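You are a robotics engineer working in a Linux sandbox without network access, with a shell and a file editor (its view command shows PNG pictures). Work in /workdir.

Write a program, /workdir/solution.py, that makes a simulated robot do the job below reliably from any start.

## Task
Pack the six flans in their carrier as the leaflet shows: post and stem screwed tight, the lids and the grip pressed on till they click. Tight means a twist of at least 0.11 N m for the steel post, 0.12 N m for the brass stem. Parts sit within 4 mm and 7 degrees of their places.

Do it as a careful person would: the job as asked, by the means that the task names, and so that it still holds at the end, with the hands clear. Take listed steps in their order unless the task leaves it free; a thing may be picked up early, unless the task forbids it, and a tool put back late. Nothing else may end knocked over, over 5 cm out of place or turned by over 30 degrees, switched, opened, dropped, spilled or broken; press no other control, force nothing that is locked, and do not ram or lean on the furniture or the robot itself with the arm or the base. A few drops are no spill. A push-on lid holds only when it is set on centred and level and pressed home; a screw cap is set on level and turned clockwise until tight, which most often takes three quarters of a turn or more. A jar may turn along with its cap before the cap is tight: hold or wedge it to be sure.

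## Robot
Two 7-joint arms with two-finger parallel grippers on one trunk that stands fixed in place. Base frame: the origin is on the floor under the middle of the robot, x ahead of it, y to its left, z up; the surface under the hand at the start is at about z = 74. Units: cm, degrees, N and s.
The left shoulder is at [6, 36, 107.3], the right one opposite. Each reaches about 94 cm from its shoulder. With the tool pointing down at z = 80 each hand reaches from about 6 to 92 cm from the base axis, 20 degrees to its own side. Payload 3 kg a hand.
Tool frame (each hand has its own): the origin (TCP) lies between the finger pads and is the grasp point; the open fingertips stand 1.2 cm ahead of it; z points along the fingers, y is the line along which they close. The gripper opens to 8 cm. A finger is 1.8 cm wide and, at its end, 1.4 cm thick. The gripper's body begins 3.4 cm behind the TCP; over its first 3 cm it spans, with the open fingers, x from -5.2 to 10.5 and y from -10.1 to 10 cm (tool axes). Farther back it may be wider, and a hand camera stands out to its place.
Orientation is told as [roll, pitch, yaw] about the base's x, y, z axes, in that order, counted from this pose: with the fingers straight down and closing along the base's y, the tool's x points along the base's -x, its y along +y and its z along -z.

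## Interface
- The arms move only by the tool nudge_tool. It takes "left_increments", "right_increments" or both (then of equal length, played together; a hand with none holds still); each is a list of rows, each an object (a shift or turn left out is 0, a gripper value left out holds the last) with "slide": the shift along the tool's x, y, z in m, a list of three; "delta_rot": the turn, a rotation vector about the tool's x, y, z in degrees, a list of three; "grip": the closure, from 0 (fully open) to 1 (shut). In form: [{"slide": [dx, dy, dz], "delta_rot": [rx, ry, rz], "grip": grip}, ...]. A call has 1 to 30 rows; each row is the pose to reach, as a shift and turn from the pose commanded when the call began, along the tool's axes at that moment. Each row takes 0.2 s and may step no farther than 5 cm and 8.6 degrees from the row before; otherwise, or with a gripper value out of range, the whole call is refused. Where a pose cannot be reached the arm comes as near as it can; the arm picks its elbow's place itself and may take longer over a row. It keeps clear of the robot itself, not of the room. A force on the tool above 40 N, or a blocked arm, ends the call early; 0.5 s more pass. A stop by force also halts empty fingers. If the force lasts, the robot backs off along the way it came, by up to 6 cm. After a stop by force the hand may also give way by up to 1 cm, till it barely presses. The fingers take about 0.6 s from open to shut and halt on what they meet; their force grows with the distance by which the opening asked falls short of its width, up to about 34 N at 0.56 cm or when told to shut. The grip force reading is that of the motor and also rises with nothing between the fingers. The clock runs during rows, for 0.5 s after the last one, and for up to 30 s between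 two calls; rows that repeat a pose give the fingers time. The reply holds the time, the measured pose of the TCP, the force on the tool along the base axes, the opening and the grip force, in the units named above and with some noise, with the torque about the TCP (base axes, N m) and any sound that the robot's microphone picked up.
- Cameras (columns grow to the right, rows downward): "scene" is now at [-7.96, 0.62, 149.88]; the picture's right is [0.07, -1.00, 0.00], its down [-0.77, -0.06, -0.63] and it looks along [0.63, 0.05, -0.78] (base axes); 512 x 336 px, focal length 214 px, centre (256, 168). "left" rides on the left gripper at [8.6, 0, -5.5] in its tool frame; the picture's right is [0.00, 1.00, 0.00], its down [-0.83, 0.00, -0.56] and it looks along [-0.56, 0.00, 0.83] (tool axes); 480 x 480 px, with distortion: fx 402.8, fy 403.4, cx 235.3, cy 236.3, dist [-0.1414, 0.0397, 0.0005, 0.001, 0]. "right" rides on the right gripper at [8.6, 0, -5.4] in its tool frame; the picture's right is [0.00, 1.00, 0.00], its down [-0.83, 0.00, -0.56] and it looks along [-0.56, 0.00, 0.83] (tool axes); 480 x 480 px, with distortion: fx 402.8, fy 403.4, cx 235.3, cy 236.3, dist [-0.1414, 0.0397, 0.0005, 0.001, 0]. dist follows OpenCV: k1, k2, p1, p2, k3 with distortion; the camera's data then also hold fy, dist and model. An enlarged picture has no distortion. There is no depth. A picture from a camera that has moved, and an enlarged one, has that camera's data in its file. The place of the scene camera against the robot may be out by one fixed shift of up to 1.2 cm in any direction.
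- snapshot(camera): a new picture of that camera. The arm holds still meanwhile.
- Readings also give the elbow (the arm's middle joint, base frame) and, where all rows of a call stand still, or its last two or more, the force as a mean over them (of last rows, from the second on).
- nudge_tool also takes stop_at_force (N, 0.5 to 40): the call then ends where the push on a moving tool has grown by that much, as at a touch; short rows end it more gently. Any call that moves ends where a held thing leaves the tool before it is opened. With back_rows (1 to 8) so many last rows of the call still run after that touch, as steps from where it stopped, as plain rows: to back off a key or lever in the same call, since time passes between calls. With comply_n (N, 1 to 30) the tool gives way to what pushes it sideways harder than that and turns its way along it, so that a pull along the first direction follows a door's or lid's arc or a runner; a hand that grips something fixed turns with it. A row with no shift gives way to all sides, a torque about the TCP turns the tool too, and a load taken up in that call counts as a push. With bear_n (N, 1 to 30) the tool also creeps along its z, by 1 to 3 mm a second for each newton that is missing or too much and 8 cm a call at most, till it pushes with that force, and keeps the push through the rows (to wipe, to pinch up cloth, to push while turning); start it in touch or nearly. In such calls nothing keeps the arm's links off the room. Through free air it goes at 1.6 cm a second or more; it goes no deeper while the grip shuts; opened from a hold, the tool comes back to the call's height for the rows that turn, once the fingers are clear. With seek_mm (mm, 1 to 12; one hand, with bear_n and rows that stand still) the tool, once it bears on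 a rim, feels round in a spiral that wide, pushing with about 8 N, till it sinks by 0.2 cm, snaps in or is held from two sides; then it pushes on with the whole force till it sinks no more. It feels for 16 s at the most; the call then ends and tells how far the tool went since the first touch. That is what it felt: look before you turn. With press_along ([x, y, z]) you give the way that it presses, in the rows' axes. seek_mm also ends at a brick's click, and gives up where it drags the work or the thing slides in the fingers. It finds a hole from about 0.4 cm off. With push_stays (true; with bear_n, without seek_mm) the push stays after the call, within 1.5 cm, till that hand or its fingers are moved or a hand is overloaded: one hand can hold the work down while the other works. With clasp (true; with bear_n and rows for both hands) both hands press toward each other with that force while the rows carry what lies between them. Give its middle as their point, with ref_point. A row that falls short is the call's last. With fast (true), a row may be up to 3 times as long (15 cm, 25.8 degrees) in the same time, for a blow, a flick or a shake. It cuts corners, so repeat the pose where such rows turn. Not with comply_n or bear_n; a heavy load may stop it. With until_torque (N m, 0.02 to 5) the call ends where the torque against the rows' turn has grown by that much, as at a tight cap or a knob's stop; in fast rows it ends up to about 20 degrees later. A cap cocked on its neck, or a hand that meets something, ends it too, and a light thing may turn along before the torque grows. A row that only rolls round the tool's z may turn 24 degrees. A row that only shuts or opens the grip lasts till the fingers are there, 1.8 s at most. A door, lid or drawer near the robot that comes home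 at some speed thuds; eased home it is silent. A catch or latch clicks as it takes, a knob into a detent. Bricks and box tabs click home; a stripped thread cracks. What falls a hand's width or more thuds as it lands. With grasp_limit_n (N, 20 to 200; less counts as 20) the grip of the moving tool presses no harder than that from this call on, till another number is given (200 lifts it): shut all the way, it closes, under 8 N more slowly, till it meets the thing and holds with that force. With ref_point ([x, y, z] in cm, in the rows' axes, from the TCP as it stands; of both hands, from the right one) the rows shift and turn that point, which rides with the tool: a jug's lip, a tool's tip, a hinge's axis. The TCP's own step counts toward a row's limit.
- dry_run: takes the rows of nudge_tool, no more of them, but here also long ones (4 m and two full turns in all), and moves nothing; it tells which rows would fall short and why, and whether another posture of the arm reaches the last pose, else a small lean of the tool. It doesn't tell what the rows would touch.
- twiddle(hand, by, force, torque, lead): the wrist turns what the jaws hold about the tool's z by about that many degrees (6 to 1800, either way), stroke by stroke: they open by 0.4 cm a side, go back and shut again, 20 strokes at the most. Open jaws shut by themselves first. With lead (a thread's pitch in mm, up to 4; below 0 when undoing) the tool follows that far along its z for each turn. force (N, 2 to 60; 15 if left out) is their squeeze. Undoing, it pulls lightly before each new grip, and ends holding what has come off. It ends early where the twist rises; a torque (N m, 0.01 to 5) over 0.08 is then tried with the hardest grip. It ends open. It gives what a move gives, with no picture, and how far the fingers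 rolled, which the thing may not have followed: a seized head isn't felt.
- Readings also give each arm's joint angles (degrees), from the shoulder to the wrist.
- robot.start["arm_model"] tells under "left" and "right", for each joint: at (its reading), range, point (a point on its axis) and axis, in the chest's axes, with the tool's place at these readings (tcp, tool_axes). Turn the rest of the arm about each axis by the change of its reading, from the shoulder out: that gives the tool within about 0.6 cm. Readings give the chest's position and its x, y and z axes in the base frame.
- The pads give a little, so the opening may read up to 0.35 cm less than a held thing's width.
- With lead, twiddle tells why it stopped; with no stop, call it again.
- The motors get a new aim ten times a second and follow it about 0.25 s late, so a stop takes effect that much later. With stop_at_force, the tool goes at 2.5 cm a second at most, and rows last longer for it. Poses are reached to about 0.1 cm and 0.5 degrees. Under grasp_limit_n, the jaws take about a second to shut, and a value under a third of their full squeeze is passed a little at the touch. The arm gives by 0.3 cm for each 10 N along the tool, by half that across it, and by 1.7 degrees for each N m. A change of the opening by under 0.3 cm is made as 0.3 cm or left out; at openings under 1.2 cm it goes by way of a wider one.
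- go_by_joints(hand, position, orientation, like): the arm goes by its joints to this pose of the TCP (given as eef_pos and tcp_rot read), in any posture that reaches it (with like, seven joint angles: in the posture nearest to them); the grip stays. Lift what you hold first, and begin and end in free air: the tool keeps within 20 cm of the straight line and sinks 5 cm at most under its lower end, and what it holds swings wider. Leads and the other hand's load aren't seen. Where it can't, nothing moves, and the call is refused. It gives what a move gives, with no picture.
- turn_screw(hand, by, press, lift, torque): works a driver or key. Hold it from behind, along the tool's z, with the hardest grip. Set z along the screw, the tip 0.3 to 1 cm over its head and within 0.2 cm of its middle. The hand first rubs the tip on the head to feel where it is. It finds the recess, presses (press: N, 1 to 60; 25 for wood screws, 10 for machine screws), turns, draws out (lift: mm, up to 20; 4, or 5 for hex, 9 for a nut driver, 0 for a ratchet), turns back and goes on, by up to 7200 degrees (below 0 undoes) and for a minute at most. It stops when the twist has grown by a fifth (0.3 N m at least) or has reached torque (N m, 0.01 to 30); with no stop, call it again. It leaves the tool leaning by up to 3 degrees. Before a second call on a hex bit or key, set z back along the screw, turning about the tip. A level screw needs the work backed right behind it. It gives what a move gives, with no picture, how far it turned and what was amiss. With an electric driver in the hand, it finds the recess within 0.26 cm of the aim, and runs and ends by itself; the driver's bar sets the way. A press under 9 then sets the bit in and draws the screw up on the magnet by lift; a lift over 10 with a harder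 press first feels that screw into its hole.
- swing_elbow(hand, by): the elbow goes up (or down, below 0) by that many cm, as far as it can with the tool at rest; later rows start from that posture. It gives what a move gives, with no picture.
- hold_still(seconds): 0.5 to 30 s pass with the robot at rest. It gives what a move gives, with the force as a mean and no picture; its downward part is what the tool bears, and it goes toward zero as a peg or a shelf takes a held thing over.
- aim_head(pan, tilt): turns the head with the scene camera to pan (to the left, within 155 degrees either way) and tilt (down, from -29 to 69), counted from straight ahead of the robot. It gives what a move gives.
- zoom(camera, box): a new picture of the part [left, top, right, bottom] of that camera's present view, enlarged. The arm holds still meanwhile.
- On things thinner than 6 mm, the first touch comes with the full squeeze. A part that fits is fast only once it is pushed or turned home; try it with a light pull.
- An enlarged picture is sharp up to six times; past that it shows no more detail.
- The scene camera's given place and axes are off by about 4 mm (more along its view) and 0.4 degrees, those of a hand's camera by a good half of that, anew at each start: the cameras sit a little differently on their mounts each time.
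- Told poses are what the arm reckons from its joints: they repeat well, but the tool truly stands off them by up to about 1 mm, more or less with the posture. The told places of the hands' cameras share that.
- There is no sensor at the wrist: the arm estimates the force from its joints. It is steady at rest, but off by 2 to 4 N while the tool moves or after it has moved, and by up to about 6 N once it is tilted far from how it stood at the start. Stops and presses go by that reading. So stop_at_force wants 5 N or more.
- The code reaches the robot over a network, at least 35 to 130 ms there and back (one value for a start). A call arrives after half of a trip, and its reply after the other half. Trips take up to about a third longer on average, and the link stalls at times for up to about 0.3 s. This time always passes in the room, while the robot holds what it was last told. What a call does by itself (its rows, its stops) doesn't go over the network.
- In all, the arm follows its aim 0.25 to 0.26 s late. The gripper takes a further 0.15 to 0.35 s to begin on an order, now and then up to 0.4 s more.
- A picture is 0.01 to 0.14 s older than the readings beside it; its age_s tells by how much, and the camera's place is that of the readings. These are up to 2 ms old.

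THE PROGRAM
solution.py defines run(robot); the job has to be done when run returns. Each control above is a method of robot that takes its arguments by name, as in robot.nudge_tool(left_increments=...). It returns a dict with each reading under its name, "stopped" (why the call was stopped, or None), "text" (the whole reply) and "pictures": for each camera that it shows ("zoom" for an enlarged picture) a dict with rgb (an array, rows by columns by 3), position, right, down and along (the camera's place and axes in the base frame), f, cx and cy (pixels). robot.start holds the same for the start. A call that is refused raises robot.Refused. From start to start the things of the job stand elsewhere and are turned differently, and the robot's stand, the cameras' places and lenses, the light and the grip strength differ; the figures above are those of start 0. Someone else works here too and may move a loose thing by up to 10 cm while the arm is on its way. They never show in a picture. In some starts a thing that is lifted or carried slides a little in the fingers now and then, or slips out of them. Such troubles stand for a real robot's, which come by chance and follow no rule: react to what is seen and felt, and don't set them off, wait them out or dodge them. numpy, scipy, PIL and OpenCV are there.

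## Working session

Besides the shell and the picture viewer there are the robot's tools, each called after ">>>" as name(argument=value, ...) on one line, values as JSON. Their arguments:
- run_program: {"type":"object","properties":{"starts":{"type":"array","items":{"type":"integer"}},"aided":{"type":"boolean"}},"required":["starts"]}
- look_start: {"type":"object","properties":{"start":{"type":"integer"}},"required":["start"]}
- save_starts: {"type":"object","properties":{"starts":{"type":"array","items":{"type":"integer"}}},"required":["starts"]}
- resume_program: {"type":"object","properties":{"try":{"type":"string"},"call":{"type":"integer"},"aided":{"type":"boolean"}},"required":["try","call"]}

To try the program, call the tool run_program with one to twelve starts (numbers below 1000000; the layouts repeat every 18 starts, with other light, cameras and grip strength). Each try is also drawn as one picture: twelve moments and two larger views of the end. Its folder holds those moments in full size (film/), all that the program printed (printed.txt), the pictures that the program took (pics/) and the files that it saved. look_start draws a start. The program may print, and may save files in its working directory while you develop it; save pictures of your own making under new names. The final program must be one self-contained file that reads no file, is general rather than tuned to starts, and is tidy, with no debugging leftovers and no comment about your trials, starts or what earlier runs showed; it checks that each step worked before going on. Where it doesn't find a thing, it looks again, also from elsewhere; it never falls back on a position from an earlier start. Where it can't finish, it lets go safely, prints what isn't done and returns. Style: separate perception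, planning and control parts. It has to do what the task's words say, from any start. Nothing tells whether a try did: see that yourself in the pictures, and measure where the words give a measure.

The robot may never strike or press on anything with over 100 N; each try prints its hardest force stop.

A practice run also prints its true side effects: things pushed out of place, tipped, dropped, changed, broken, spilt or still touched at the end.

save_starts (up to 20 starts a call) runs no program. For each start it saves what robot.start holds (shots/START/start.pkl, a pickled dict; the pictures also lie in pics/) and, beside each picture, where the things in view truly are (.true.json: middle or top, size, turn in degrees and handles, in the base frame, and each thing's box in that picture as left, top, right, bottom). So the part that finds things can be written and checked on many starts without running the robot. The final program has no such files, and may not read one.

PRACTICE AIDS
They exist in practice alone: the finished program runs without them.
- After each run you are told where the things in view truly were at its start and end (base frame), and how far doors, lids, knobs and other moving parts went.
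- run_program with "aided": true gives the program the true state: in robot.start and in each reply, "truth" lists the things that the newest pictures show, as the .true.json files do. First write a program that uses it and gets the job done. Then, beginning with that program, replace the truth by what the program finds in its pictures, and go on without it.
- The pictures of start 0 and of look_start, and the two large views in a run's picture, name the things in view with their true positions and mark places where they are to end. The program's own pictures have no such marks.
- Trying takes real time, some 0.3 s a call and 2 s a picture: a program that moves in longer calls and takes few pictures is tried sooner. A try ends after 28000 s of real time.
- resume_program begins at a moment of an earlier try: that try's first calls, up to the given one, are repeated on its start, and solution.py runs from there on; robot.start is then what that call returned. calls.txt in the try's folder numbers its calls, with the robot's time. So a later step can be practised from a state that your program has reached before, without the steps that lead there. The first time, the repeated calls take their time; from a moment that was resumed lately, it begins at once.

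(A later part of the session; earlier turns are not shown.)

>>> run_program(starts=[112,113,114,115,116,117,118,119,120,121,122,123], aided=true)

```text
start 112: the program ran to its end; ended at 816 s after 398 calls; force stops 0; side effects: none; picture: runs/029_start112/film.png
truly, at the start (base frame, cm): flan carrier base middle [63.4, -4.7, 75.4], turned -90.0 degrees; upper flan tier middle [76.8, 15.6, 75.2], turned -92.0 degrees; filled flan mould middle [59.0, -18.9, 76.3], turned -100.0 degrees; filled flan mould middle [56.8, -29.6, 76.3], turned 159.0 degrees; filled flan mould middle [67.4, -31.1, 76.3], turned -176.0 degrees; filled flan mould middle [70.5, -22.0, 76.3], turned 144.0 degrees; filled flan mould middle [43.9, -13.0, 76.3], turned 133.0 degrees; filled flan mould middle [54.7, -41.3, 76.3], turned -63.0 degrees; steel post middle [79.9, -15.3, 79.6], turned -84.0 degrees; brass stem middle [80.6, -21.6, 78.1], turned -84.0 degrees; wooden grip middle [77.7, 0.8, 75.6], turned -23.0 degrees; white flan lid middle [60.6, 10.1, 75.1], turned 109.0 degrees; white flan lid middle [59.2, 37.6, 75.1], turned 165.0 degrees; white flan lid middle [60.2, 25.3, 75.1], turned -84.0 degrees; white flan lid middle [44.8, 18.7, 75.1], turned -160.0 degrees; white flan lid middle [73.6, 39.0, 75.1], turned -27.0 degrees
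truly, at the end (base frame, cm): flan carrier base middle [63.3, -4.7, 75.4], turned -90.0 degrees; upper flan tier middle [63.3, -4.6, 83.6], turned -91.0 degrees; filled flan mould middle [60.5, -9.5, 77.5], turned -101.0 degrees; filled flan mould middle [60.7, 0.3, 85.1], turned -152.0 degrees; filled flan mould middle [68.9, -4.7, 85.1], turned 174.0 degrees; filled flan mould middle [69.0, -4.6, 77.5], turned 133.0 degrees; filled flan mould middle [60.6, 0.3, 77.5], turned 143.0 degrees; filled flan mould middle [60.5, -9.4, 85.1], turned -63.0 degrees; steel post middle [63.3, -4.7, 80.8], turned -60.0 degrees; brass stem middle [63.3, -4.7, 88.5], turned -79.0 degrees; wooden grip middle [63.3, -4.7, 92.6], turned -23.0 degrees; white flan lid middle [60.6, 0.3, 80.4], turned 109.0 degrees; white flan lid middle [68.9, -4.7, 88.0], turned 166.0 degrees; white flan lid middle [60.5, -9.4, 88.0], turned -85.0 degrees; white flan lid middle [60.7, 0.3, 88.0], turned -160.0 degrees; white flan lid middle [69.0, -4.6, 80.4], turned -27.0 degrees
[197] Setback: the upper tier slipped out of the fingers.
[208] Fallen upper tier [76.9 15.5 75.2] 0 0.97 unrest -0.0
[344] Skew -1.6
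[391] Seek wooden grip 0.01
[395] The six flans are packed.
packed 16 cpu 40

start 113: the program ran to its end; ended at 1250 s after 552 calls; force stops 0; side effects: none; picture: runs/029_start113/film.png
truly, at the start (base frame, cm): flan carrier base middle [69.7, 6.2, 75.4], turned -92.0 degrees; upper flan tier middle [74.0, 26.5, 75.2], turned -90.0 degrees; filled flan mould middle [60.1, -9.5, 76.3], turned 2.0 degrees; filled flan mould middle [72.2, -24.8, 76.3], turned 90.0 degrees; filled flan mould middle [59.6, -19.8, 76.3], turned 174.0 degrees; filled flan mould middle [48.0, -14.8, 76.3], turned -99.0 degrees; filled flan mould middle [46.7, -33.5, 76.3], turned 117.0 degrees; filled flan mould middle [67.9, -37.3, 76.3], turned 144.0 degrees; steel post middle [78.6, -7.5, 79.6], turned -85.0 degrees; brass stem middle [79.2, -13.9, 78.1], turned -85.0 degrees; wooden grip middle [86.8, -16.2, 75.6], turned 170.0 degrees; white flan lid middle [51.2, 21.1, 75.1], turned -167.0 degrees; white flan lid middle [52.4, 40.4, 75.1], turned -1.0 degrees; white flan lid middle [41.1, 30.7, 75.1], turned 154.0 degrees; white flan lid middle [50.9, 51.2, 75.1], turned 176.0 degrees; white flan lid middle [61.0, 42.6, 75.1], turned -7.0 degrees
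truly, at the end (base frame, cm): flan carrier base middle [69.7, 5.8, 75.4], turned -95.0 degrees; upper flan tier middle [69.7, 5.8, 83.6], turned -92.0 degrees; filled flan mould middle [66.5, 1.1, 77.5], turned -2.0 degrees; filled flan mould middle [67.1, 10.8, 85.1], turned -149.0 degrees; filled flan mould middle [67.2, 10.9, 77.5], turned -83.0 degrees; filled flan mould middle [66.6, 1.1, 85.1], turned 113.0 degrees; filled flan mould middle [75.3, 5.5, 85.1], turned 129.0 degrees; steel post middle [69.7, 5.8, 80.8], turned -64.0 degrees; brass stem middle [69.7, 5.8, 88.5], turned -84.0 degrees; wooden grip middle [68.0, -6.9, 75.6], turned -156.0 degrees; white flan lid middle [75.3, 5.5, 88.0], turned -170.0 degrees; white flan lid middle [66.6, 1.1, 88.0], turned 149.0 degrees; white flan lid middle [67.1, 10.8, 88.0], turned 174.0 degrees; white flan lid middle [66.5, 1.1, 80.4], turned 80.0 degrees
[62 t109.5] MOVED filled flan mould by>=6.0 to [76.0, -29.4, 76.3] yaw84.0 tilt0
[62] Setback: the flan mould slipped out of the fingers.
[73] Fallen flan mould [ 75.9 -29.5  76.3] 4 0.89 unrest -0.2
[332] Skew 2.4
[357] Seek brass stem 0.59
[376] Setback: the wooden grip slipped out of the fingers.
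[387] Fallen wooden grip [67.9 -7.  75.8] 1 0.94 unrest 0.2
[399] Setback: the wooden grip isn't where it was.
[410] Fallen wooden grip [67.9 -7.  75.8] 0 0.93 unrest 0.1
[425] Setback: the wooden grip isn't where it was.
[436] Fallen wooden grip [67.9 -7.  75.8] 1 0.92 unrest 0.1
[448] Setback: the wooden grip isn't where it was.
[459] Fallen wooden grip [67.9 -7.  75.8] 2 0.93 unrest 0.1
[461] Unwind
[474] Setback: the wooden grip isn't where it was.
[485] Fallen wooden grip [67.9 -7.  75.8] 1 0.93 unrest 0.2
[497] Setback: the wooden grip isn't where it was.
[508] Fallen wooden grip [68.  -7.  75.7] 8 0.94 unrest -0.1
[510] Unwind
[523] Setback: the wooden grip isn't where it was.
[534] Fallen wooden grip [67.9 -7.  75.7] 6 0.92 unrest -0.0
[546] Setback: the wooden grip isn't where it was.
[546] Giving up: the wooden grip isn't in its place after 8 attempts. Not done: wooden grip.
[549] Unwind
packed 15 cpu 135

start 114: the program ran to its end; ended at 805 s after 369 calls; force stops 0; side effects: none; picture: runs/029_start114/film.png
truly, at the start (base frame, cm): flan carrier base middle [60.0, -10.0, 75.4], turned -90.0 degrees; upper flan tier middle [69.4, 12.2, 75.2], turned -91.0 degrees; filled flan mould middle [40.9, -20.2, 76.3], turned 13.0 degrees; filled flan mould middle [54.2, -37.7, 76.3], turned 20.0 degrees; filled flan mould middle [40.3, -41.5, 76.3], turned -93.0 degrees; filled flan mould middle [44.9, -10.7, 76.3], turned 74.0 degrees; filled flan mould middle [62.5, -27.5, 76.3], turned -152.0 degrees; filled flan mould middle [73.4, -53.4, 76.3], turned -91.0 degrees; steel post middle [76.0, -21.8, 79.6], turned -95.0 degrees; brass stem middle [75.4, -28.2, 78.1], turned -95.0 degrees; wooden grip middle [77.3, -10.9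, 75.6], turned -13.0 degrees; white flan lid middle [45.3, 6.1, 75.1], turned -151.0 degrees; white flan lid middle [39.8, 31.0, 75.1], turned -134.0 degrees; white flan lid middle [51.7, 22.4, 75.1], turned 74.0 degrees; white flan lid middle [54.6, 38.8, 75.1], turned -120.0 degrees; white flan lid middle [85.7, 31.2, 75.1], turned 176.0 degrees
truly, at the end (base frame, cm): flan carrier base middle [60.1, -10.0, 75.4], turned -91.0 degrees; upper flan tier middle [60.1, -9.9, 83.6], turned -91.0 degrees; filled flan mould middle [57.4, -5.0, 77.5], turned 33.0 degrees; filled flan mould middle [57.3, -5.0, 85.1], turned 80.0 degrees; filled flan mould middle [57.2, -14.7, 85.1], turned -95.0 degrees; filled flan mould middle [57.3, -14.8, 77.5], turned 74.0 degrees; filled flan mould middle [65.8, -10.1, 77.5], turned -172.0 degrees; filled flan mould middle [65.7, -10.1, 85.1], turned -93.0 degrees; steel post middle [60.1, -10.0, 80.8], turned -61.0 degrees; brass stem middle [60.1, -10.0, 88.5], turned -138.0 degrees; wooden grip middle [60.1, -10.0, 92.6], turned -13.0 degrees; white flan lid middle [57.4, -5.0, 80.4], turned -151.0 degrees; white flan lid middle [57.3, -5.0, 88.0], turned -134.0 degrees; white flan lid middle [57.2, -14.7, 88.0], turned 73.0 degrees; white flan lid middle [65.7, -10.1, 88.0], turned -116.0 degrees; white flan lid middle [57.3, -14.8, 80.4], turned 64.0 degrees
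[205] Seek upper tier -0.02
[359] Seek wooden grip 0.19
[366] The six flans are packed.
packed 16 cpu 24

start 115: the program ran to its end; ended at 804 s after 378 calls; force stops 0; side effects: none; picture: runs/029_start115/film.png
truly, at the start (base frame, cm): flan carrier base middle [60.7, 0.8, 75.4], turned -90.0 degrees; upper flan tier middle [64.4, 25.4, 75.2], turned -93.0 degrees; filled flan mould middle [47.7, -28.5, 76.3], turned 97.0 degrees; filled flan mould middle [41.6, -15.8, 76.3], turned 178.0 degrees; filled flan mould middle [82.7, -40.0, 76.3], turned -18.0 degrees; filled flan mould middle [50.3, -38.9, 76.3], turned 1.0 degrees; filled flan mould middle [51.9, -14.9, 76.3], turned -178.0 degrees; filled flan mould middle [62.3, -28.1, 76.3], turned 60.0 degrees; steel post middle [76.1, -13.3, 79.6], turned -86.0 degrees; brass stem middle [76.6, -19.7, 78.1], turned -86.0 degrees; wooden grip middle [66.6, -16.3, 75.6], turned -6.0 degrees; white flan lid middle [43.5, 5.6, 75.1], turned -67.0 degrees; white flan lid middle [45.8, 22.3, 75.1], turned 157.0 degrees; white flan lid middle [51.4, 45.7, 75.1], turned -89.0 degrees; white flan lid middle [69.6, 42.8, 75.1], turned -97.0 degrees; white flan lid middle [83.5, 31.4, 75.1], turned -51.0 degrees
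truly, at the end (base frame, cm): flan carrier base middle [60.5, 0.8, 75.4], turned -91.0 degrees; upper flan tier middle [60.6, 0.8, 83.6], turned -90.0 degrees; filled flan mould middle [57.8, -4.1, 85.1], turned 101.0 degrees; filled flan mould middle [57.6, 5.7, 77.5], turned -163.0 degrees; filled flan mould middle [66.2, 0.8, 77.5], turned -28.0 degrees; filled flan mould middle [57.8, 5.8, 85.1], turned 64.0 degrees; filled flan mould middle [57.7, -4.0, 77.5], turned -179.0 degrees; filled flan mould middle [66.2, 0.8, 85.1], turned 42.0 degrees; steel post middle [60.5, 0.8, 80.8], turned -61.0 degrees; brass stem middle [60.5, 0.8, 88.5], turned -137.0 degrees; wooden grip middle [60.5, 0.8, 92.6], turned -6.0 degrees; white flan lid middle [57.6, 5.7, 80.4], turned -67.0 degrees; white flan lid middle [57.8, 5.8, 88.0], turned 160.0 degrees; white flan lid middle [57.8, -4.1, 88.0], turned -86.0 degrees; white flan lid middle [66.2, 0.8, 88.0], turned -93.0 degrees; white flan lid middle [57.7, -4.0, 80.4], turned 13.0 degrees
[193] Seek upper tier 0.03
[313] Skew -3.0
[322] Skew -1.6
[346] Seek brass stem 0.56
[375] The six flans are packed.
packed 16 cpu 23

start 116: the program ran to its end; ended at 855 s after 383 calls; force stops 0; side effects: none; picture: runs/029_start116/film.png
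truly, at the start (base frame, cm): flan carrier base middle [70.3, 6.1, 75.4], turned -89.0 degrees; upper flan tier middle [66.8, 28.8, 75.2], turned -81.0 degrees; filled flan mould middle [71.7, -21.6, 76.3], turned -139.0 degrees; filled flan mould middle [49.2, -18.3, 76.3], turned -129.0 degrees; filled flan mould middle [54.7, 2.8, 76.3], turned -18.0 degrees; filled flan mould middle [39.6, -20.8, 76.3], turned 147.0 degrees; filled flan mould middle [47.4, -33.6, 76.3], turned -179.0 degrees; filled flan mould middle [67.6, -40.4, 76.3], turned 109.0 degrees; steel post middle [62.1, -18.2, 79.6], turned -81.0 degrees; brass stem middle [63.1, -24.5, 78.1], turned -81.0 degrees; wooden grip middle [41.3, -7.4, 75.6], turned 17.0 degrees; white flan lid middle [45.7, 47.3, 75.1], turned 51.0 degrees; white flan lid middle [35.2, 25.5, 75.1], turned 33.0 degrees; white flan lid middle [60.4, 55.2, 75.1], turned -120.0 degrees; white flan lid middle [46.3, 12.5, 75.1], turned -167.0 degrees; white flan lid middle [81.3, 45.5, 75.1], turned -26.0 degrees
truly, at the end (base frame, cm): flan carrier base middle [70.2, 6.1, 75.4], turned -90.0 degrees; upper flan tier middle [70.2, 6.0, 83.6], turned -88.0 degrees; filled flan mould middle [67.1, 10.8, 85.1], turned -97.0 degrees; filled flan mould middle [67.5, 1.1, 77.5], turned -27.0 degrees; filled flan mould middle [67.3, 10.9, 77.5], turned -173.0 degrees; filled flan mould middle [67.6, 1.1, 85.1], turned -177.0 degrees; filled flan mould middle [75.8, 6.2, 85.1], turned 99.0 degrees; steel post middle [70.2, 6.1, 80.8], turned -59.0 degrees; brass stem middle [70.2, 6.1, 88.5], turned -74.0 degrees; wooden grip middle [70.2, 6.1, 92.6], turned 20.0 degrees; white flan lid middle [75.8, 6.2, 88.0], turned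 34.0 degrees; white flan lid middle [67.1, 10.8, 88.0], turned -118.0 degrees; white flan lid middle [67.6, 1.1, 88.0], turned -167.0 degrees; white flan lid middle [67.5, 1.1, 80.4], turned 141.0 degrees
[86] Unwind
[201 t443.2] MOVED filled flan mould by>=6.5 to [49.6, -39.7, 76.3] yaw-179.0 tilt0
[202] Setback: the flan mould isn't under the fingers.
[211] Fallen flan mould [ 49.7 -39.9  76.3] 3 0.8 unrest -0.1
[324 t652.8] SLID white flan lid [-0.12  0.05 -1.02  0.32] -> [-0.1   0.01 -0.99  0.  ]
[328] Skew 5.2
[380] The six flans are packed.
packed 16 cpu 38

start 117: the program ran to its end; ended at 786 s after 373 calls; force stops 0; side effects: none; picture: runs/029_start117/film.png
truly, at the start (base frame, cm): flan carrier base middle [66.5, 10.6, 75.4], turned -5.0 degrees; upper flan tier middle [74.4, 31.9, 75.2], turned -88.0 degrees; filled flan mould middle [37.9, 5.7, 76.3], turned -48.0 degrees; filled flan mould middle [57.5, -4.6, 76.3], turned 149.0 degrees; filled flan mould middle [60.2, -21.7, 76.3], turned 57.0 degrees; filled flan mould middle [50.3, -19.9, 76.3], turned -45.0 degrees; filled flan mould middle [48.1, 20.1, 76.3], turned 15.0 degrees; filled flan mould middle [89.2, -30.4, 76.3], turned 99.0 degrees; steel post middle [78.3, -4.6, 79.6], turned -106.0 degrees; brass stem middle [76.6, -10.7, 78.1], turned -106.0 degrees; wooden grip middle [81.8, 3.8, 75.6], turned 69.0 degrees; white flan lid middle [57.3, 26.3, 75.1], turned -110.0 degrees; white flan lid middle [45.8, 30.6, 75.1], turned -132.0 degrees; white flan lid middle [44.7, 48.7, 75.1], turned -135.0 degrees; white flan lid middle [64.2, 52.5, 75.1], turned 26.0 degrees; white flan lid middle [79.9, 49.1, 75.1], turned -64.0 degrees
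truly, at the end (base frame, cm): flan carrier base middle [66.5, 10.7, 75.4], turned -6.0 degrees; upper flan tier middle [66.5, 10.8, 83.6], turned -125.0 degrees; filled flan mould middle [61.4, 8.4, 85.1], turned -84.0 degrees; filled flan mould middle [61.4, 8.5, 77.5], turned 104.0 degrees; filled flan mould middle [71.2, 7.5, 77.5], turned 0.0 degrees; filled flan mould middle [71.0, 7.5, 85.1], turned 18.0 degrees; filled flan mould middle [66.9, 16.4, 85.1], turned 151.0 degrees; steel post middle [66.5, 10.7, 80.8], turned -96.0 degrees; brass stem middle [66.5, 10.7, 88.5], turned -113.0 degrees; wooden grip middle [66.5, 10.7, 92.6], turned 123.0 degrees; white flan lid middle [61.4, 8.5, 80.4], turned -137.0 degrees; white flan lid middle [61.4, 8.4, 88.0], turned -140.0 degrees; white flan lid middle [66.9, 16.4, 88.0], turned 19.0 degrees; white flan lid middle [71.0, 7.5, 88.0], turned -72.0 degrees; white flan lid middle [71.2, 7.5, 80.4], turned 83.0 degrees
[319] Skew 2.4
[370] The six flans are packed.
packed 16 cpu 24

start 118: the program ran to its end; ended at 796 s after 362 calls; force stops 0; side effects: none; picture: runs/029_start118/film.png
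truly, at the start (base frame, cm): flan carrier base middle [44.1, 9.0, 75.4], turned -33.0 degrees; upper flan tier middle [69.5, 22.8, 75.2], turned -87.0 degrees; filled flan mould middle [63.6, -25.4, 76.3], turned 63.0 degrees; filled flan mould middle [58.5, -35.5, 76.3], turned 13.0 degrees; filled flan mould middle [62.9, -45.2, 76.3], turned 48.0 degrees; filled flan mould middle [47.4, -35.2, 76.3], turned 109.0 degrees; filled flan mould middle [65.5, -8.8, 76.3], turned -39.0 degrees; filled flan mould middle [39.9, -13.3, 76.3], turned -25.0 degrees; steel post middle [76.1, -13.1, 79.6], turned -84.0 degrees; brass stem middle [76.7, -19.5, 78.1], turned -84.0 degrees; wooden grip middle [67.6, -16.2, 75.6], turned -177.0 degrees; white flan lid middle [52.0, 47.5, 75.1], turned -13.0 degrees; white flan lid middle [53.7, 30.6, 75.1], turned -69.0 degrees; white flan lid middle [37.3, 29.6, 75.1], turned 16.0 degrees; white flan lid middle [63.3, 46.4, 75.1], turned 110.0 degrees; white flan lid middle [86.4, 31.6, 75.1], turned 68.0 degrees
truly, at the end (base frame, cm): flan carrier base middle [44.1, 9.0, 75.4], turned -33.0 degrees; upper flan tier middle [44.1, 9.1, 83.6], turned -32.0 degrees; filled flan mould middle [46.7, 4.1, 77.5], turned 89.0 degrees; filled flan mould middle [47.0, 13.8, 85.1], turned 12.0 degrees; filled flan mould middle [46.7, 4.1, 85.1], turned 82.0 degrees; filled flan mould middle [38.5, 9.3, 85.1], turned 74.0 degrees; filled flan mould middle [47.3, 13.8, 77.5], turned -72.0 degrees; filled flan mould middle [38.6, 9.3, 77.5], turned 42.0 degrees; steel post middle [44.1, 9.0, 80.8], turned -123.0 degrees; brass stem middle [44.1, 9.0, 88.5], turned -78.0 degrees; wooden grip middle [44.1, 9.0, 92.6], turned -180.0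 degrees; white flan lid middle [38.5, 9.3, 88.0], turned -18.0 degrees; white flan lid middle [47.0, 13.8, 88.0], turned -70.0 degrees; white flan lid middle [38.6, 9.3, 80.4], turned 13.0 degrees; white flan lid middle [46.7, 4.1, 88.0], turned 64.0 degrees; white flan lid middle [46.7, 4.1, 80.4], turned 109.0 degrees
[25] Unwind
[191] Seek upper tier 0.06
[302 t592.8] SLID white flan lid [-0.22  0.07 -1.2   0.77] -> [-0.25  0.06 -1.19  0.54]
[307] Skew 2.1
[359] The six flans are packed.
packed 16 cpu 24

start 119: the program ran to its end; ended at 811 s after 371 calls; force stops 0; side effects: none; picture: runs/029_start119/film.png
truly, at the start (base frame, cm): flan carrier base middle [65.0, -5.0, 75.4], turned -90.0 degrees; upper flan tier middle [72.5, 16.4, 75.2], turned -91.0 degrees; filled flan mould middle [49.7, -17.9, 76.3], turned 71.0 degrees; filled flan mould middle [88.7, -36.6, 76.3], turned -62.0 degrees; filled flan mould middle [66.5, -47.5, 76.3], turned 81.0 degrees; filled flan mould middle [58.2, -24.3, 76.3], turned 97.0 degrees; filled flan mould middle [50.1, -7.5, 76.3], turned 109.0 degrees; filled flan mould middle [58.0, -36.5, 76.3], turned -109.0 degrees; steel post middle [75.1, -27.4, 79.6], turned -102.0 degrees; brass stem middle [73.8, -33.7, 78.1], turned -102.0 degrees; wooden grip middle [79.6, -13.5, 75.6], turned -61.0 degrees; white flan lid middle [49.3, 6.4, 75.1], turned -145.0 degrees; white flan lid middle [55.9, 17.8, 75.1], turned -4.0 degrees; white flan lid middle [39.7, 28.5, 75.1], turned -70.0 degrees; white flan lid middle [55.3, 34.2, 75.1], turned -84.0 degrees; white flan lid middle [85.5, 39.5, 75.1], turned -144.0 degrees
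truly, at the end (base frame, cm): flan carrier base middle [65.1, -5.0, 75.4], turned -90.0 degrees; upper flan tier middle [65.1, -4.9, 83.6], turned -91.0 degrees; filled flan mould middle [62.4, 0.0, 77.5], turned 72.0 degrees; filled flan mould middle [62.2, 0.0, 85.1], turned 19.0 degrees; filled flan mould middle [70.8, -5.1, 77.5], turned 81.0 degrees; filled flan mould middle [62.2, -9.7, 85.1], turned 96.0 degrees; filled flan mould middle [62.2, -9.9, 77.5], turned 110.0 degrees; filled flan mould middle [70.7, -5.0, 85.1], turned -118.0 degrees; steel post middle [65.1, -5.0, 80.8], turned -121.0 degrees; brass stem middle [65.1, -5.0, 88.5], turned -132.0 degrees; wooden grip middle [65.1, -5.0, 92.6], turned -59.0 degrees; white flan lid middle [62.4, 0.0, 80.4], turned -145.0 degrees; white flan lid middle [62.2, -9.7, 88.0], turned -4.0 degrees; white flan lid middle [62.2, 0.0, 88.0], turned -69.0 degrees; white flan lid middle [70.7, -5.0, 88.0], turned -83.0 degrees; white flan lid middle [62.2, -9.9, 80.4], turned 80.0 degrees
[207] Seek upper tier 0.02
[361 t794.2] SLID wooden grip [-0.01  0.09 -0.47  0.1 ] -> [-0.08  0.09 -0.5   0.35]
[361] Seek wooden grip 0.22
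[368] The six flans are packed.
packed 16 cpu 24

start 120: the program ran to its end; ended at 783 s after 367 calls; force stops 0; side effects: none; picture: runs/029_start120/film.png
truly, at the start (base frame, cm): flan carrier base middle [60.0, 5.0, 75.4], turned -90.0 degrees; upper flan tier middle [67.5, 27.7, 75.2], turned 95.0 degrees; filled flan mould middle [55.1, -33.5, 76.3], turned 128.0 degrees; filled flan mould middle [55.3, -17.5, 76.3], turned 82.0 degrees; filled flan mould middle [34.6, -16.9, 76.3], turned 83.0 degrees; filled flan mould middle [64.8, -13.4, 76.3], turned 16.0 degrees; filled flan mould middle [74.6, 5.8, 76.3], turned 67.0 degrees; filled flan mould middle [69.4, -26.9, 76.3], turned -17.0 degrees; steel post middle [75.7, -10.5, 79.6], turned -85.0 degrees; brass stem middle [76.3, -16.8, 78.1], turned -85.0 degrees; wooden grip middle [82.6, 35.6, 75.6], turned -145.0 degrees; white flan lid middle [45.1, -2.4, 75.1], turned 91.0 degrees; white flan lid middle [36.4, 36.2, 75.1], turned -104.0 degrees; white flan lid middle [37.4, 21.0, 75.1], turned 108.0 degrees; white flan lid middle [50.8, 43.7, 75.1], turned 173.0 degrees; white flan lid middle [79.2, 45.9, 75.1], turned 134.0 degrees
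truly, at the end (base frame, cm): flan carrier base middle [60.0, 4.9, 75.4], turned -90.0 degrees; upper flan tier middle [60.0, 5.0, 83.6], turned 149.0 degrees; filled flan mould middle [57.1, 9.9, 85.1], turned 177.0 degrees; filled flan mould middle [57.1, 0.2, 85.1], turned 81.0 degrees; filled flan mould middle [57.2, 9.8, 77.5], turned 102.0 degrees; filled flan mould middle [57.1, 0.1, 77.5], turned 16.0 degrees; filled flan mould middle [65.6, 4.8, 77.5], turned 67.0 degrees; filled flan mould middle [65.5, 4.8, 85.1], turned -38.0 degrees; steel post middle [60.0, 4.9, 80.8], turned -61.0 degrees; brass stem middle [60.0, 4.9, 88.5], turned -136.0 degrees; wooden grip middle [60.0, 4.9, 92.6], turned -146.0 degrees; white flan lid middle [57.1, 0.1, 80.4], turned 91.0 degrees; white flan lid middle [57.1, 0.2, 88.0], turned -105.0 degrees; white flan lid middle [57.1, 9.9, 88.0], turned 108.0 degrees; white flan lid middle [65.5, 4.8, 88.0], turned 134.0 degrees; white flan lid middle [65.6, 4.8, 80.4], turned 51.0 degrees
[268 t520.2] SLID white flan lid [-0.11  0.06 -1.1   0.01] -> [-0.04  0.05 -1.02  0.31]
[287 t548.5] SLID white flan lid [ 0.09  0.   -0.99  0.05] -> [ 0.04 -0.   -1.05  0.33]
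[311] Skew -2.2
[336] Seek brass stem 0.57
[364] The six flans are packed.
packed 16 cpu 24

start 121: the program ran to its end; ended at 814 s after 389 calls; force stops 0; side effects: none; picture: runs/029_start121/film.png
truly, at the start (base frame, cm): flan carrier base middle [62.1, -4.6, 75.4], turned -3.0 degrees; upper flan tier middle [70.4, 18.6, 75.2], turned -96.0 degrees; filled flan mould middle [45.3, -23.8, 76.3], turned -162.0 degrees; filled flan mould middle [32.4, -27.9, 76.3], turned -150.0 degrees; filled flan mould middle [52.3, -37.8, 76.3], turned 161.0 degrees; filled flan mould middle [62.0, -32.6, 76.3], turned 41.0 degrees; filled flan mould middle [62.7, -20.1, 76.3], turned -177.0 degrees; filled flan mould middle [73.0, -40.0, 76.3], turned -35.0 degrees; steel post middle [76.5, -19.6, 79.6], turned -95.0 degrees; brass stem middle [75.9, -26.0, 78.1], turned -95.0 degrees; wooden grip middle [56.0, 10.8, 75.6], turned 155.0 degrees; white flan lid middle [45.6, 4.5, 75.1], turned -176.0 degrees; white flan lid middle [34.2, 8.7, 75.1], turned -27.0 degrees; white flan lid middle [47.3, 20.9, 75.1], turned -74.0 degrees; white flan lid middle [49.5, 34.5, 75.1], turned 6.0 degrees; white flan lid middle [67.7, 42.0, 75.1], turned 146.0 degrees
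truly, at the end (base frame, cm): flan carrier base middle [62.1, -4.6, 75.4], turned -3.0 degrees; upper flan tier middle [62.1, -4.5, 83.6], turned -125.0 degrees; filled flan mould middle [57.2, -7.1, 77.5], turned -174.0 degrees; filled flan mould middle [62.5, 1.0, 85.1], turned -126.0 degrees; filled flan mould middle [62.6, 1.0, 77.5], turned -172.0 degrees; filled flan mould middle [57.1, -7.0, 85.1], turned 37.0 degrees; filled flan mould middle [67.0, -7.8, 77.5], turned -121.0 degrees; filled flan mould middle [66.7, -7.7, 85.1], turned 5.0 degrees; steel post middle [62.1, -4.6, 80.8], turned -93.0 degrees; brass stem middle [62.1, -4.6, 88.5], turned -104.0 degrees; wooden grip middle [62.1, -4.6, 92.6], turned 152.0 degrees; white flan lid middle [57.2, -7.1, 80.4], turned -180.0 degrees; white flan lid middle [57.1, -7.0, 88.0], turned -32.0 degrees; white flan lid middle [66.7, -7.7, 88.0], turned -65.0 degrees; white flan lid middle [62.5, 1.0, 88.0], turned 2.0 degrees; white flan lid middle [67.0, -7.8, 80.4], turned -131.0 degrees
[74 t123.6] MOVED filled flan mould by>=2.4 to [70.6, -40.2, 76.3] yaw-36.0 tilt0
[76 t126.1] MOVED filled flan mould by>=4.4 to [64.0, -40.5, 76.3] yaw-41.0 tilt0
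[77] Setback: the flan mould isn't where it was.
[86] Fallen flan mould [ 64.  -40.6  76.1] 3 0.8 unrest -0.3
[215] Seek upper tier 0.01
[331] Skew -3.6
[380 t800.1] SLID wooden grip [-0.17  0.07 -0.52  0.04] -> [-0.13  0.1  -0.47  0.27]
[380] Seek wooden grip 0.17
[386] The six flans are packed.
packed 16 cpu 39

start 122: the program ran to its end; ended at 766 s after 367 calls; force stops 0; side effects: none; picture: runs/029_start122/film.png
truly, at the start (base frame, cm): flan carrier base middle [64.0, -13.8, 75.4], turned -89.0 degrees; upper flan tier middle [74.3, 11.9, 75.2], turned -74.0 degrees; filled flan mould middle [59.5, -50.1, 76.3], turned 168.0 degrees; filled flan mould middle [37.9, -34.4, 76.3], turned -178.0 degrees; filled flan mould middle [77.1, -50.2, 76.3], turned 27.0 degrees; filled flan mould middle [49.3, -23.9, 76.3], turned -9.0 degrees; filled flan mould middle [61.4, -27.9, 76.3], turned -74.0 degrees; filled flan mould middle [69.7, -31.7, 76.3], turned -171.0 degrees; steel post middle [78.8, -17.4, 79.6], turned -84.0 degrees; brass stem middle [79.5, -23.8, 78.1], turned -84.0 degrees; wooden grip middle [79.1, -9.5, 75.6], turned -25.0 degrees; white flan lid middle [54.2, 11.6, 75.1], turned 100.0 degrees; white flan lid middle [45.3, -7.0, 75.1], turned 38.0 degrees; white flan lid middle [38.9, 15.2, 75.1], turned -148.0 degrees; white flan lid middle [80.5, 30.1, 75.1], turned 5.0 degrees; white flan lid middle [70.9, 32.1, 75.1], turned -66.0 degrees
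truly, at the end (base frame, cm): flan carrier base middle [63.9, -13.8, 75.4], turned -89.0 degrees; upper flan tier middle [63.9, -13.7, 83.6], turned -90.0 degrees; filled flan mould middle [61.0, -18.6, 85.1], turned 165.0 degrees; filled flan mould middle [61.1, -8.9, 85.1], turned -179.0 degrees; filled flan mould middle [69.5, -13.8, 85.1], turned 27.0 degrees; filled flan mould middle [61.0, -8.9, 77.5], turned 21.0 degrees; filled flan mould middle [61.1, -18.7, 77.5], turned -93.0 degrees; filled flan mould middle [69.5, -13.7, 77.5], turned 160.0 degrees; steel post middle [63.9, -13.8, 80.8], turned -59.0 degrees; brass stem middle [63.9, -13.8, 88.5], turned -68.0 degrees; wooden grip middle [63.9, -13.8, 92.6], turned -5.0 degrees; white flan lid middle [61.1, -8.9, 88.0], turned 100.0 degrees; white flan lid middle [61.0, -8.9, 80.4], turned 39.0 degrees; white flan lid middle [69.5, -13.8, 88.0], turned -63.0 degrees; white flan lid middle [61.0, -18.6, 88.0], turned -48.0 degrees
[357] Seek wooden grip 0.11
[364] The six flans are packed.
packed 16 cpu 25

start 123: the program ran to its end; ended at 852 s after 385 calls; force stops 0; side effects: none; picture: runs/029_start123/film.png
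truly, at the start (base frame, cm): flan carrier base middle [61.3, 10.7, 75.4], turned -92.0 degrees; upper flan tier middle [70.4, 33.2, 75.2], turned -87.0 degrees; filled flan mould middle [55.0, -11.8, 76.3], turned 159.0 degrees; filled flan mould middle [42.2, 6.1, 76.3], turned 50.0 degrees; filled flan mould middle [47.1, -20.2, 76.3], turned -94.0 degrees; filled flan mould middle [65.5, -8.2, 76.3], turned -39.0 degrees; filled flan mould middle [44.4, -5.0, 76.3], turned 25.0 degrees; filled flan mould middle [58.7, -27.2, 76.3], turned -159.0 degrees; steel post middle [76.2, 4.4, 79.6], turned -84.0 degrees; brass stem middle [76.9, -2.0, 78.1], turned -84.0 degrees; wooden grip middle [75.7, 18.6, 75.6], turned 68.0 degrees; white flan lid middle [43.8, 21.6, 75.1], turned 3.0 degrees; white flan lid middle [54.3, 28.2, 75.1], turned 35.0 degrees; white flan lid middle [33.4, 37.6, 75.1], turned -61.0 degrees; white flan lid middle [78.4, 57.5, 75.1], turned -74.0 degrees; white flan lid middle [87.7, 42.9, 75.1], turned 67.0 degrees
truly, at the end (base frame, cm): flan carrier base middle [61.3, 10.8, 75.4], turned -93.0 degrees; upper flan tier middle [61.3, 10.8, 83.6], turned -94.0 degrees; filled flan mould middle [66.9, 10.6, 85.1], turned 115.0 degrees; filled flan mould middle [58.8, 15.8, 77.5], turned 47.0 degrees; filled flan mould middle [58.8, 15.8, 85.1], turned -68.0 degrees; filled flan mould middle [58.2, 6.1, 77.5], turned -43.0 degrees; filled flan mould middle [58.2, 6.1, 85.1], turned 20.0 degrees; steel post middle [61.3, 10.8, 80.8], turned -124.0 degrees; brass stem middle [61.3, 10.8, 88.5], turned -74.0 degrees; wooden grip middle [61.3, 10.8, 92.6], turned 74.0 degrees; white flan lid middle [58.8, 15.8, 88.0], turned 0.0 degrees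; white flan lid middle [58.2, 6.1, 88.0], turned -45.0 degrees; white flan lid middle [66.9, 10.6, 88.0], turned 65.0 degrees; white flan lid middle [58.2, 6.1, 80.4], turned 138.0 degrees
[133 t218.2] MOVED white flan lid by>=4.9 to [74.2, 60.1, 75.1] yaw-74.0 tilt0
[134] Setback: the lid isn't where it was.
[135 t219.5] MOVED white flan lid by>=3.2 to [70.7, 62.2, 75.1] yaw-74.0 tilt0
[145] Fallen lid [70.8 62.1 75.2] 1 0.94 unrest 0.0
[221] Seek upper tier -0.06
[334 t665.3] SLID white flan lid [-0.45  0.06 -1.16  1.22] -> [-0.43 -0.02 -1.12  0.98]
[382] The six flans are packed.
packed 16 cpu 38
```

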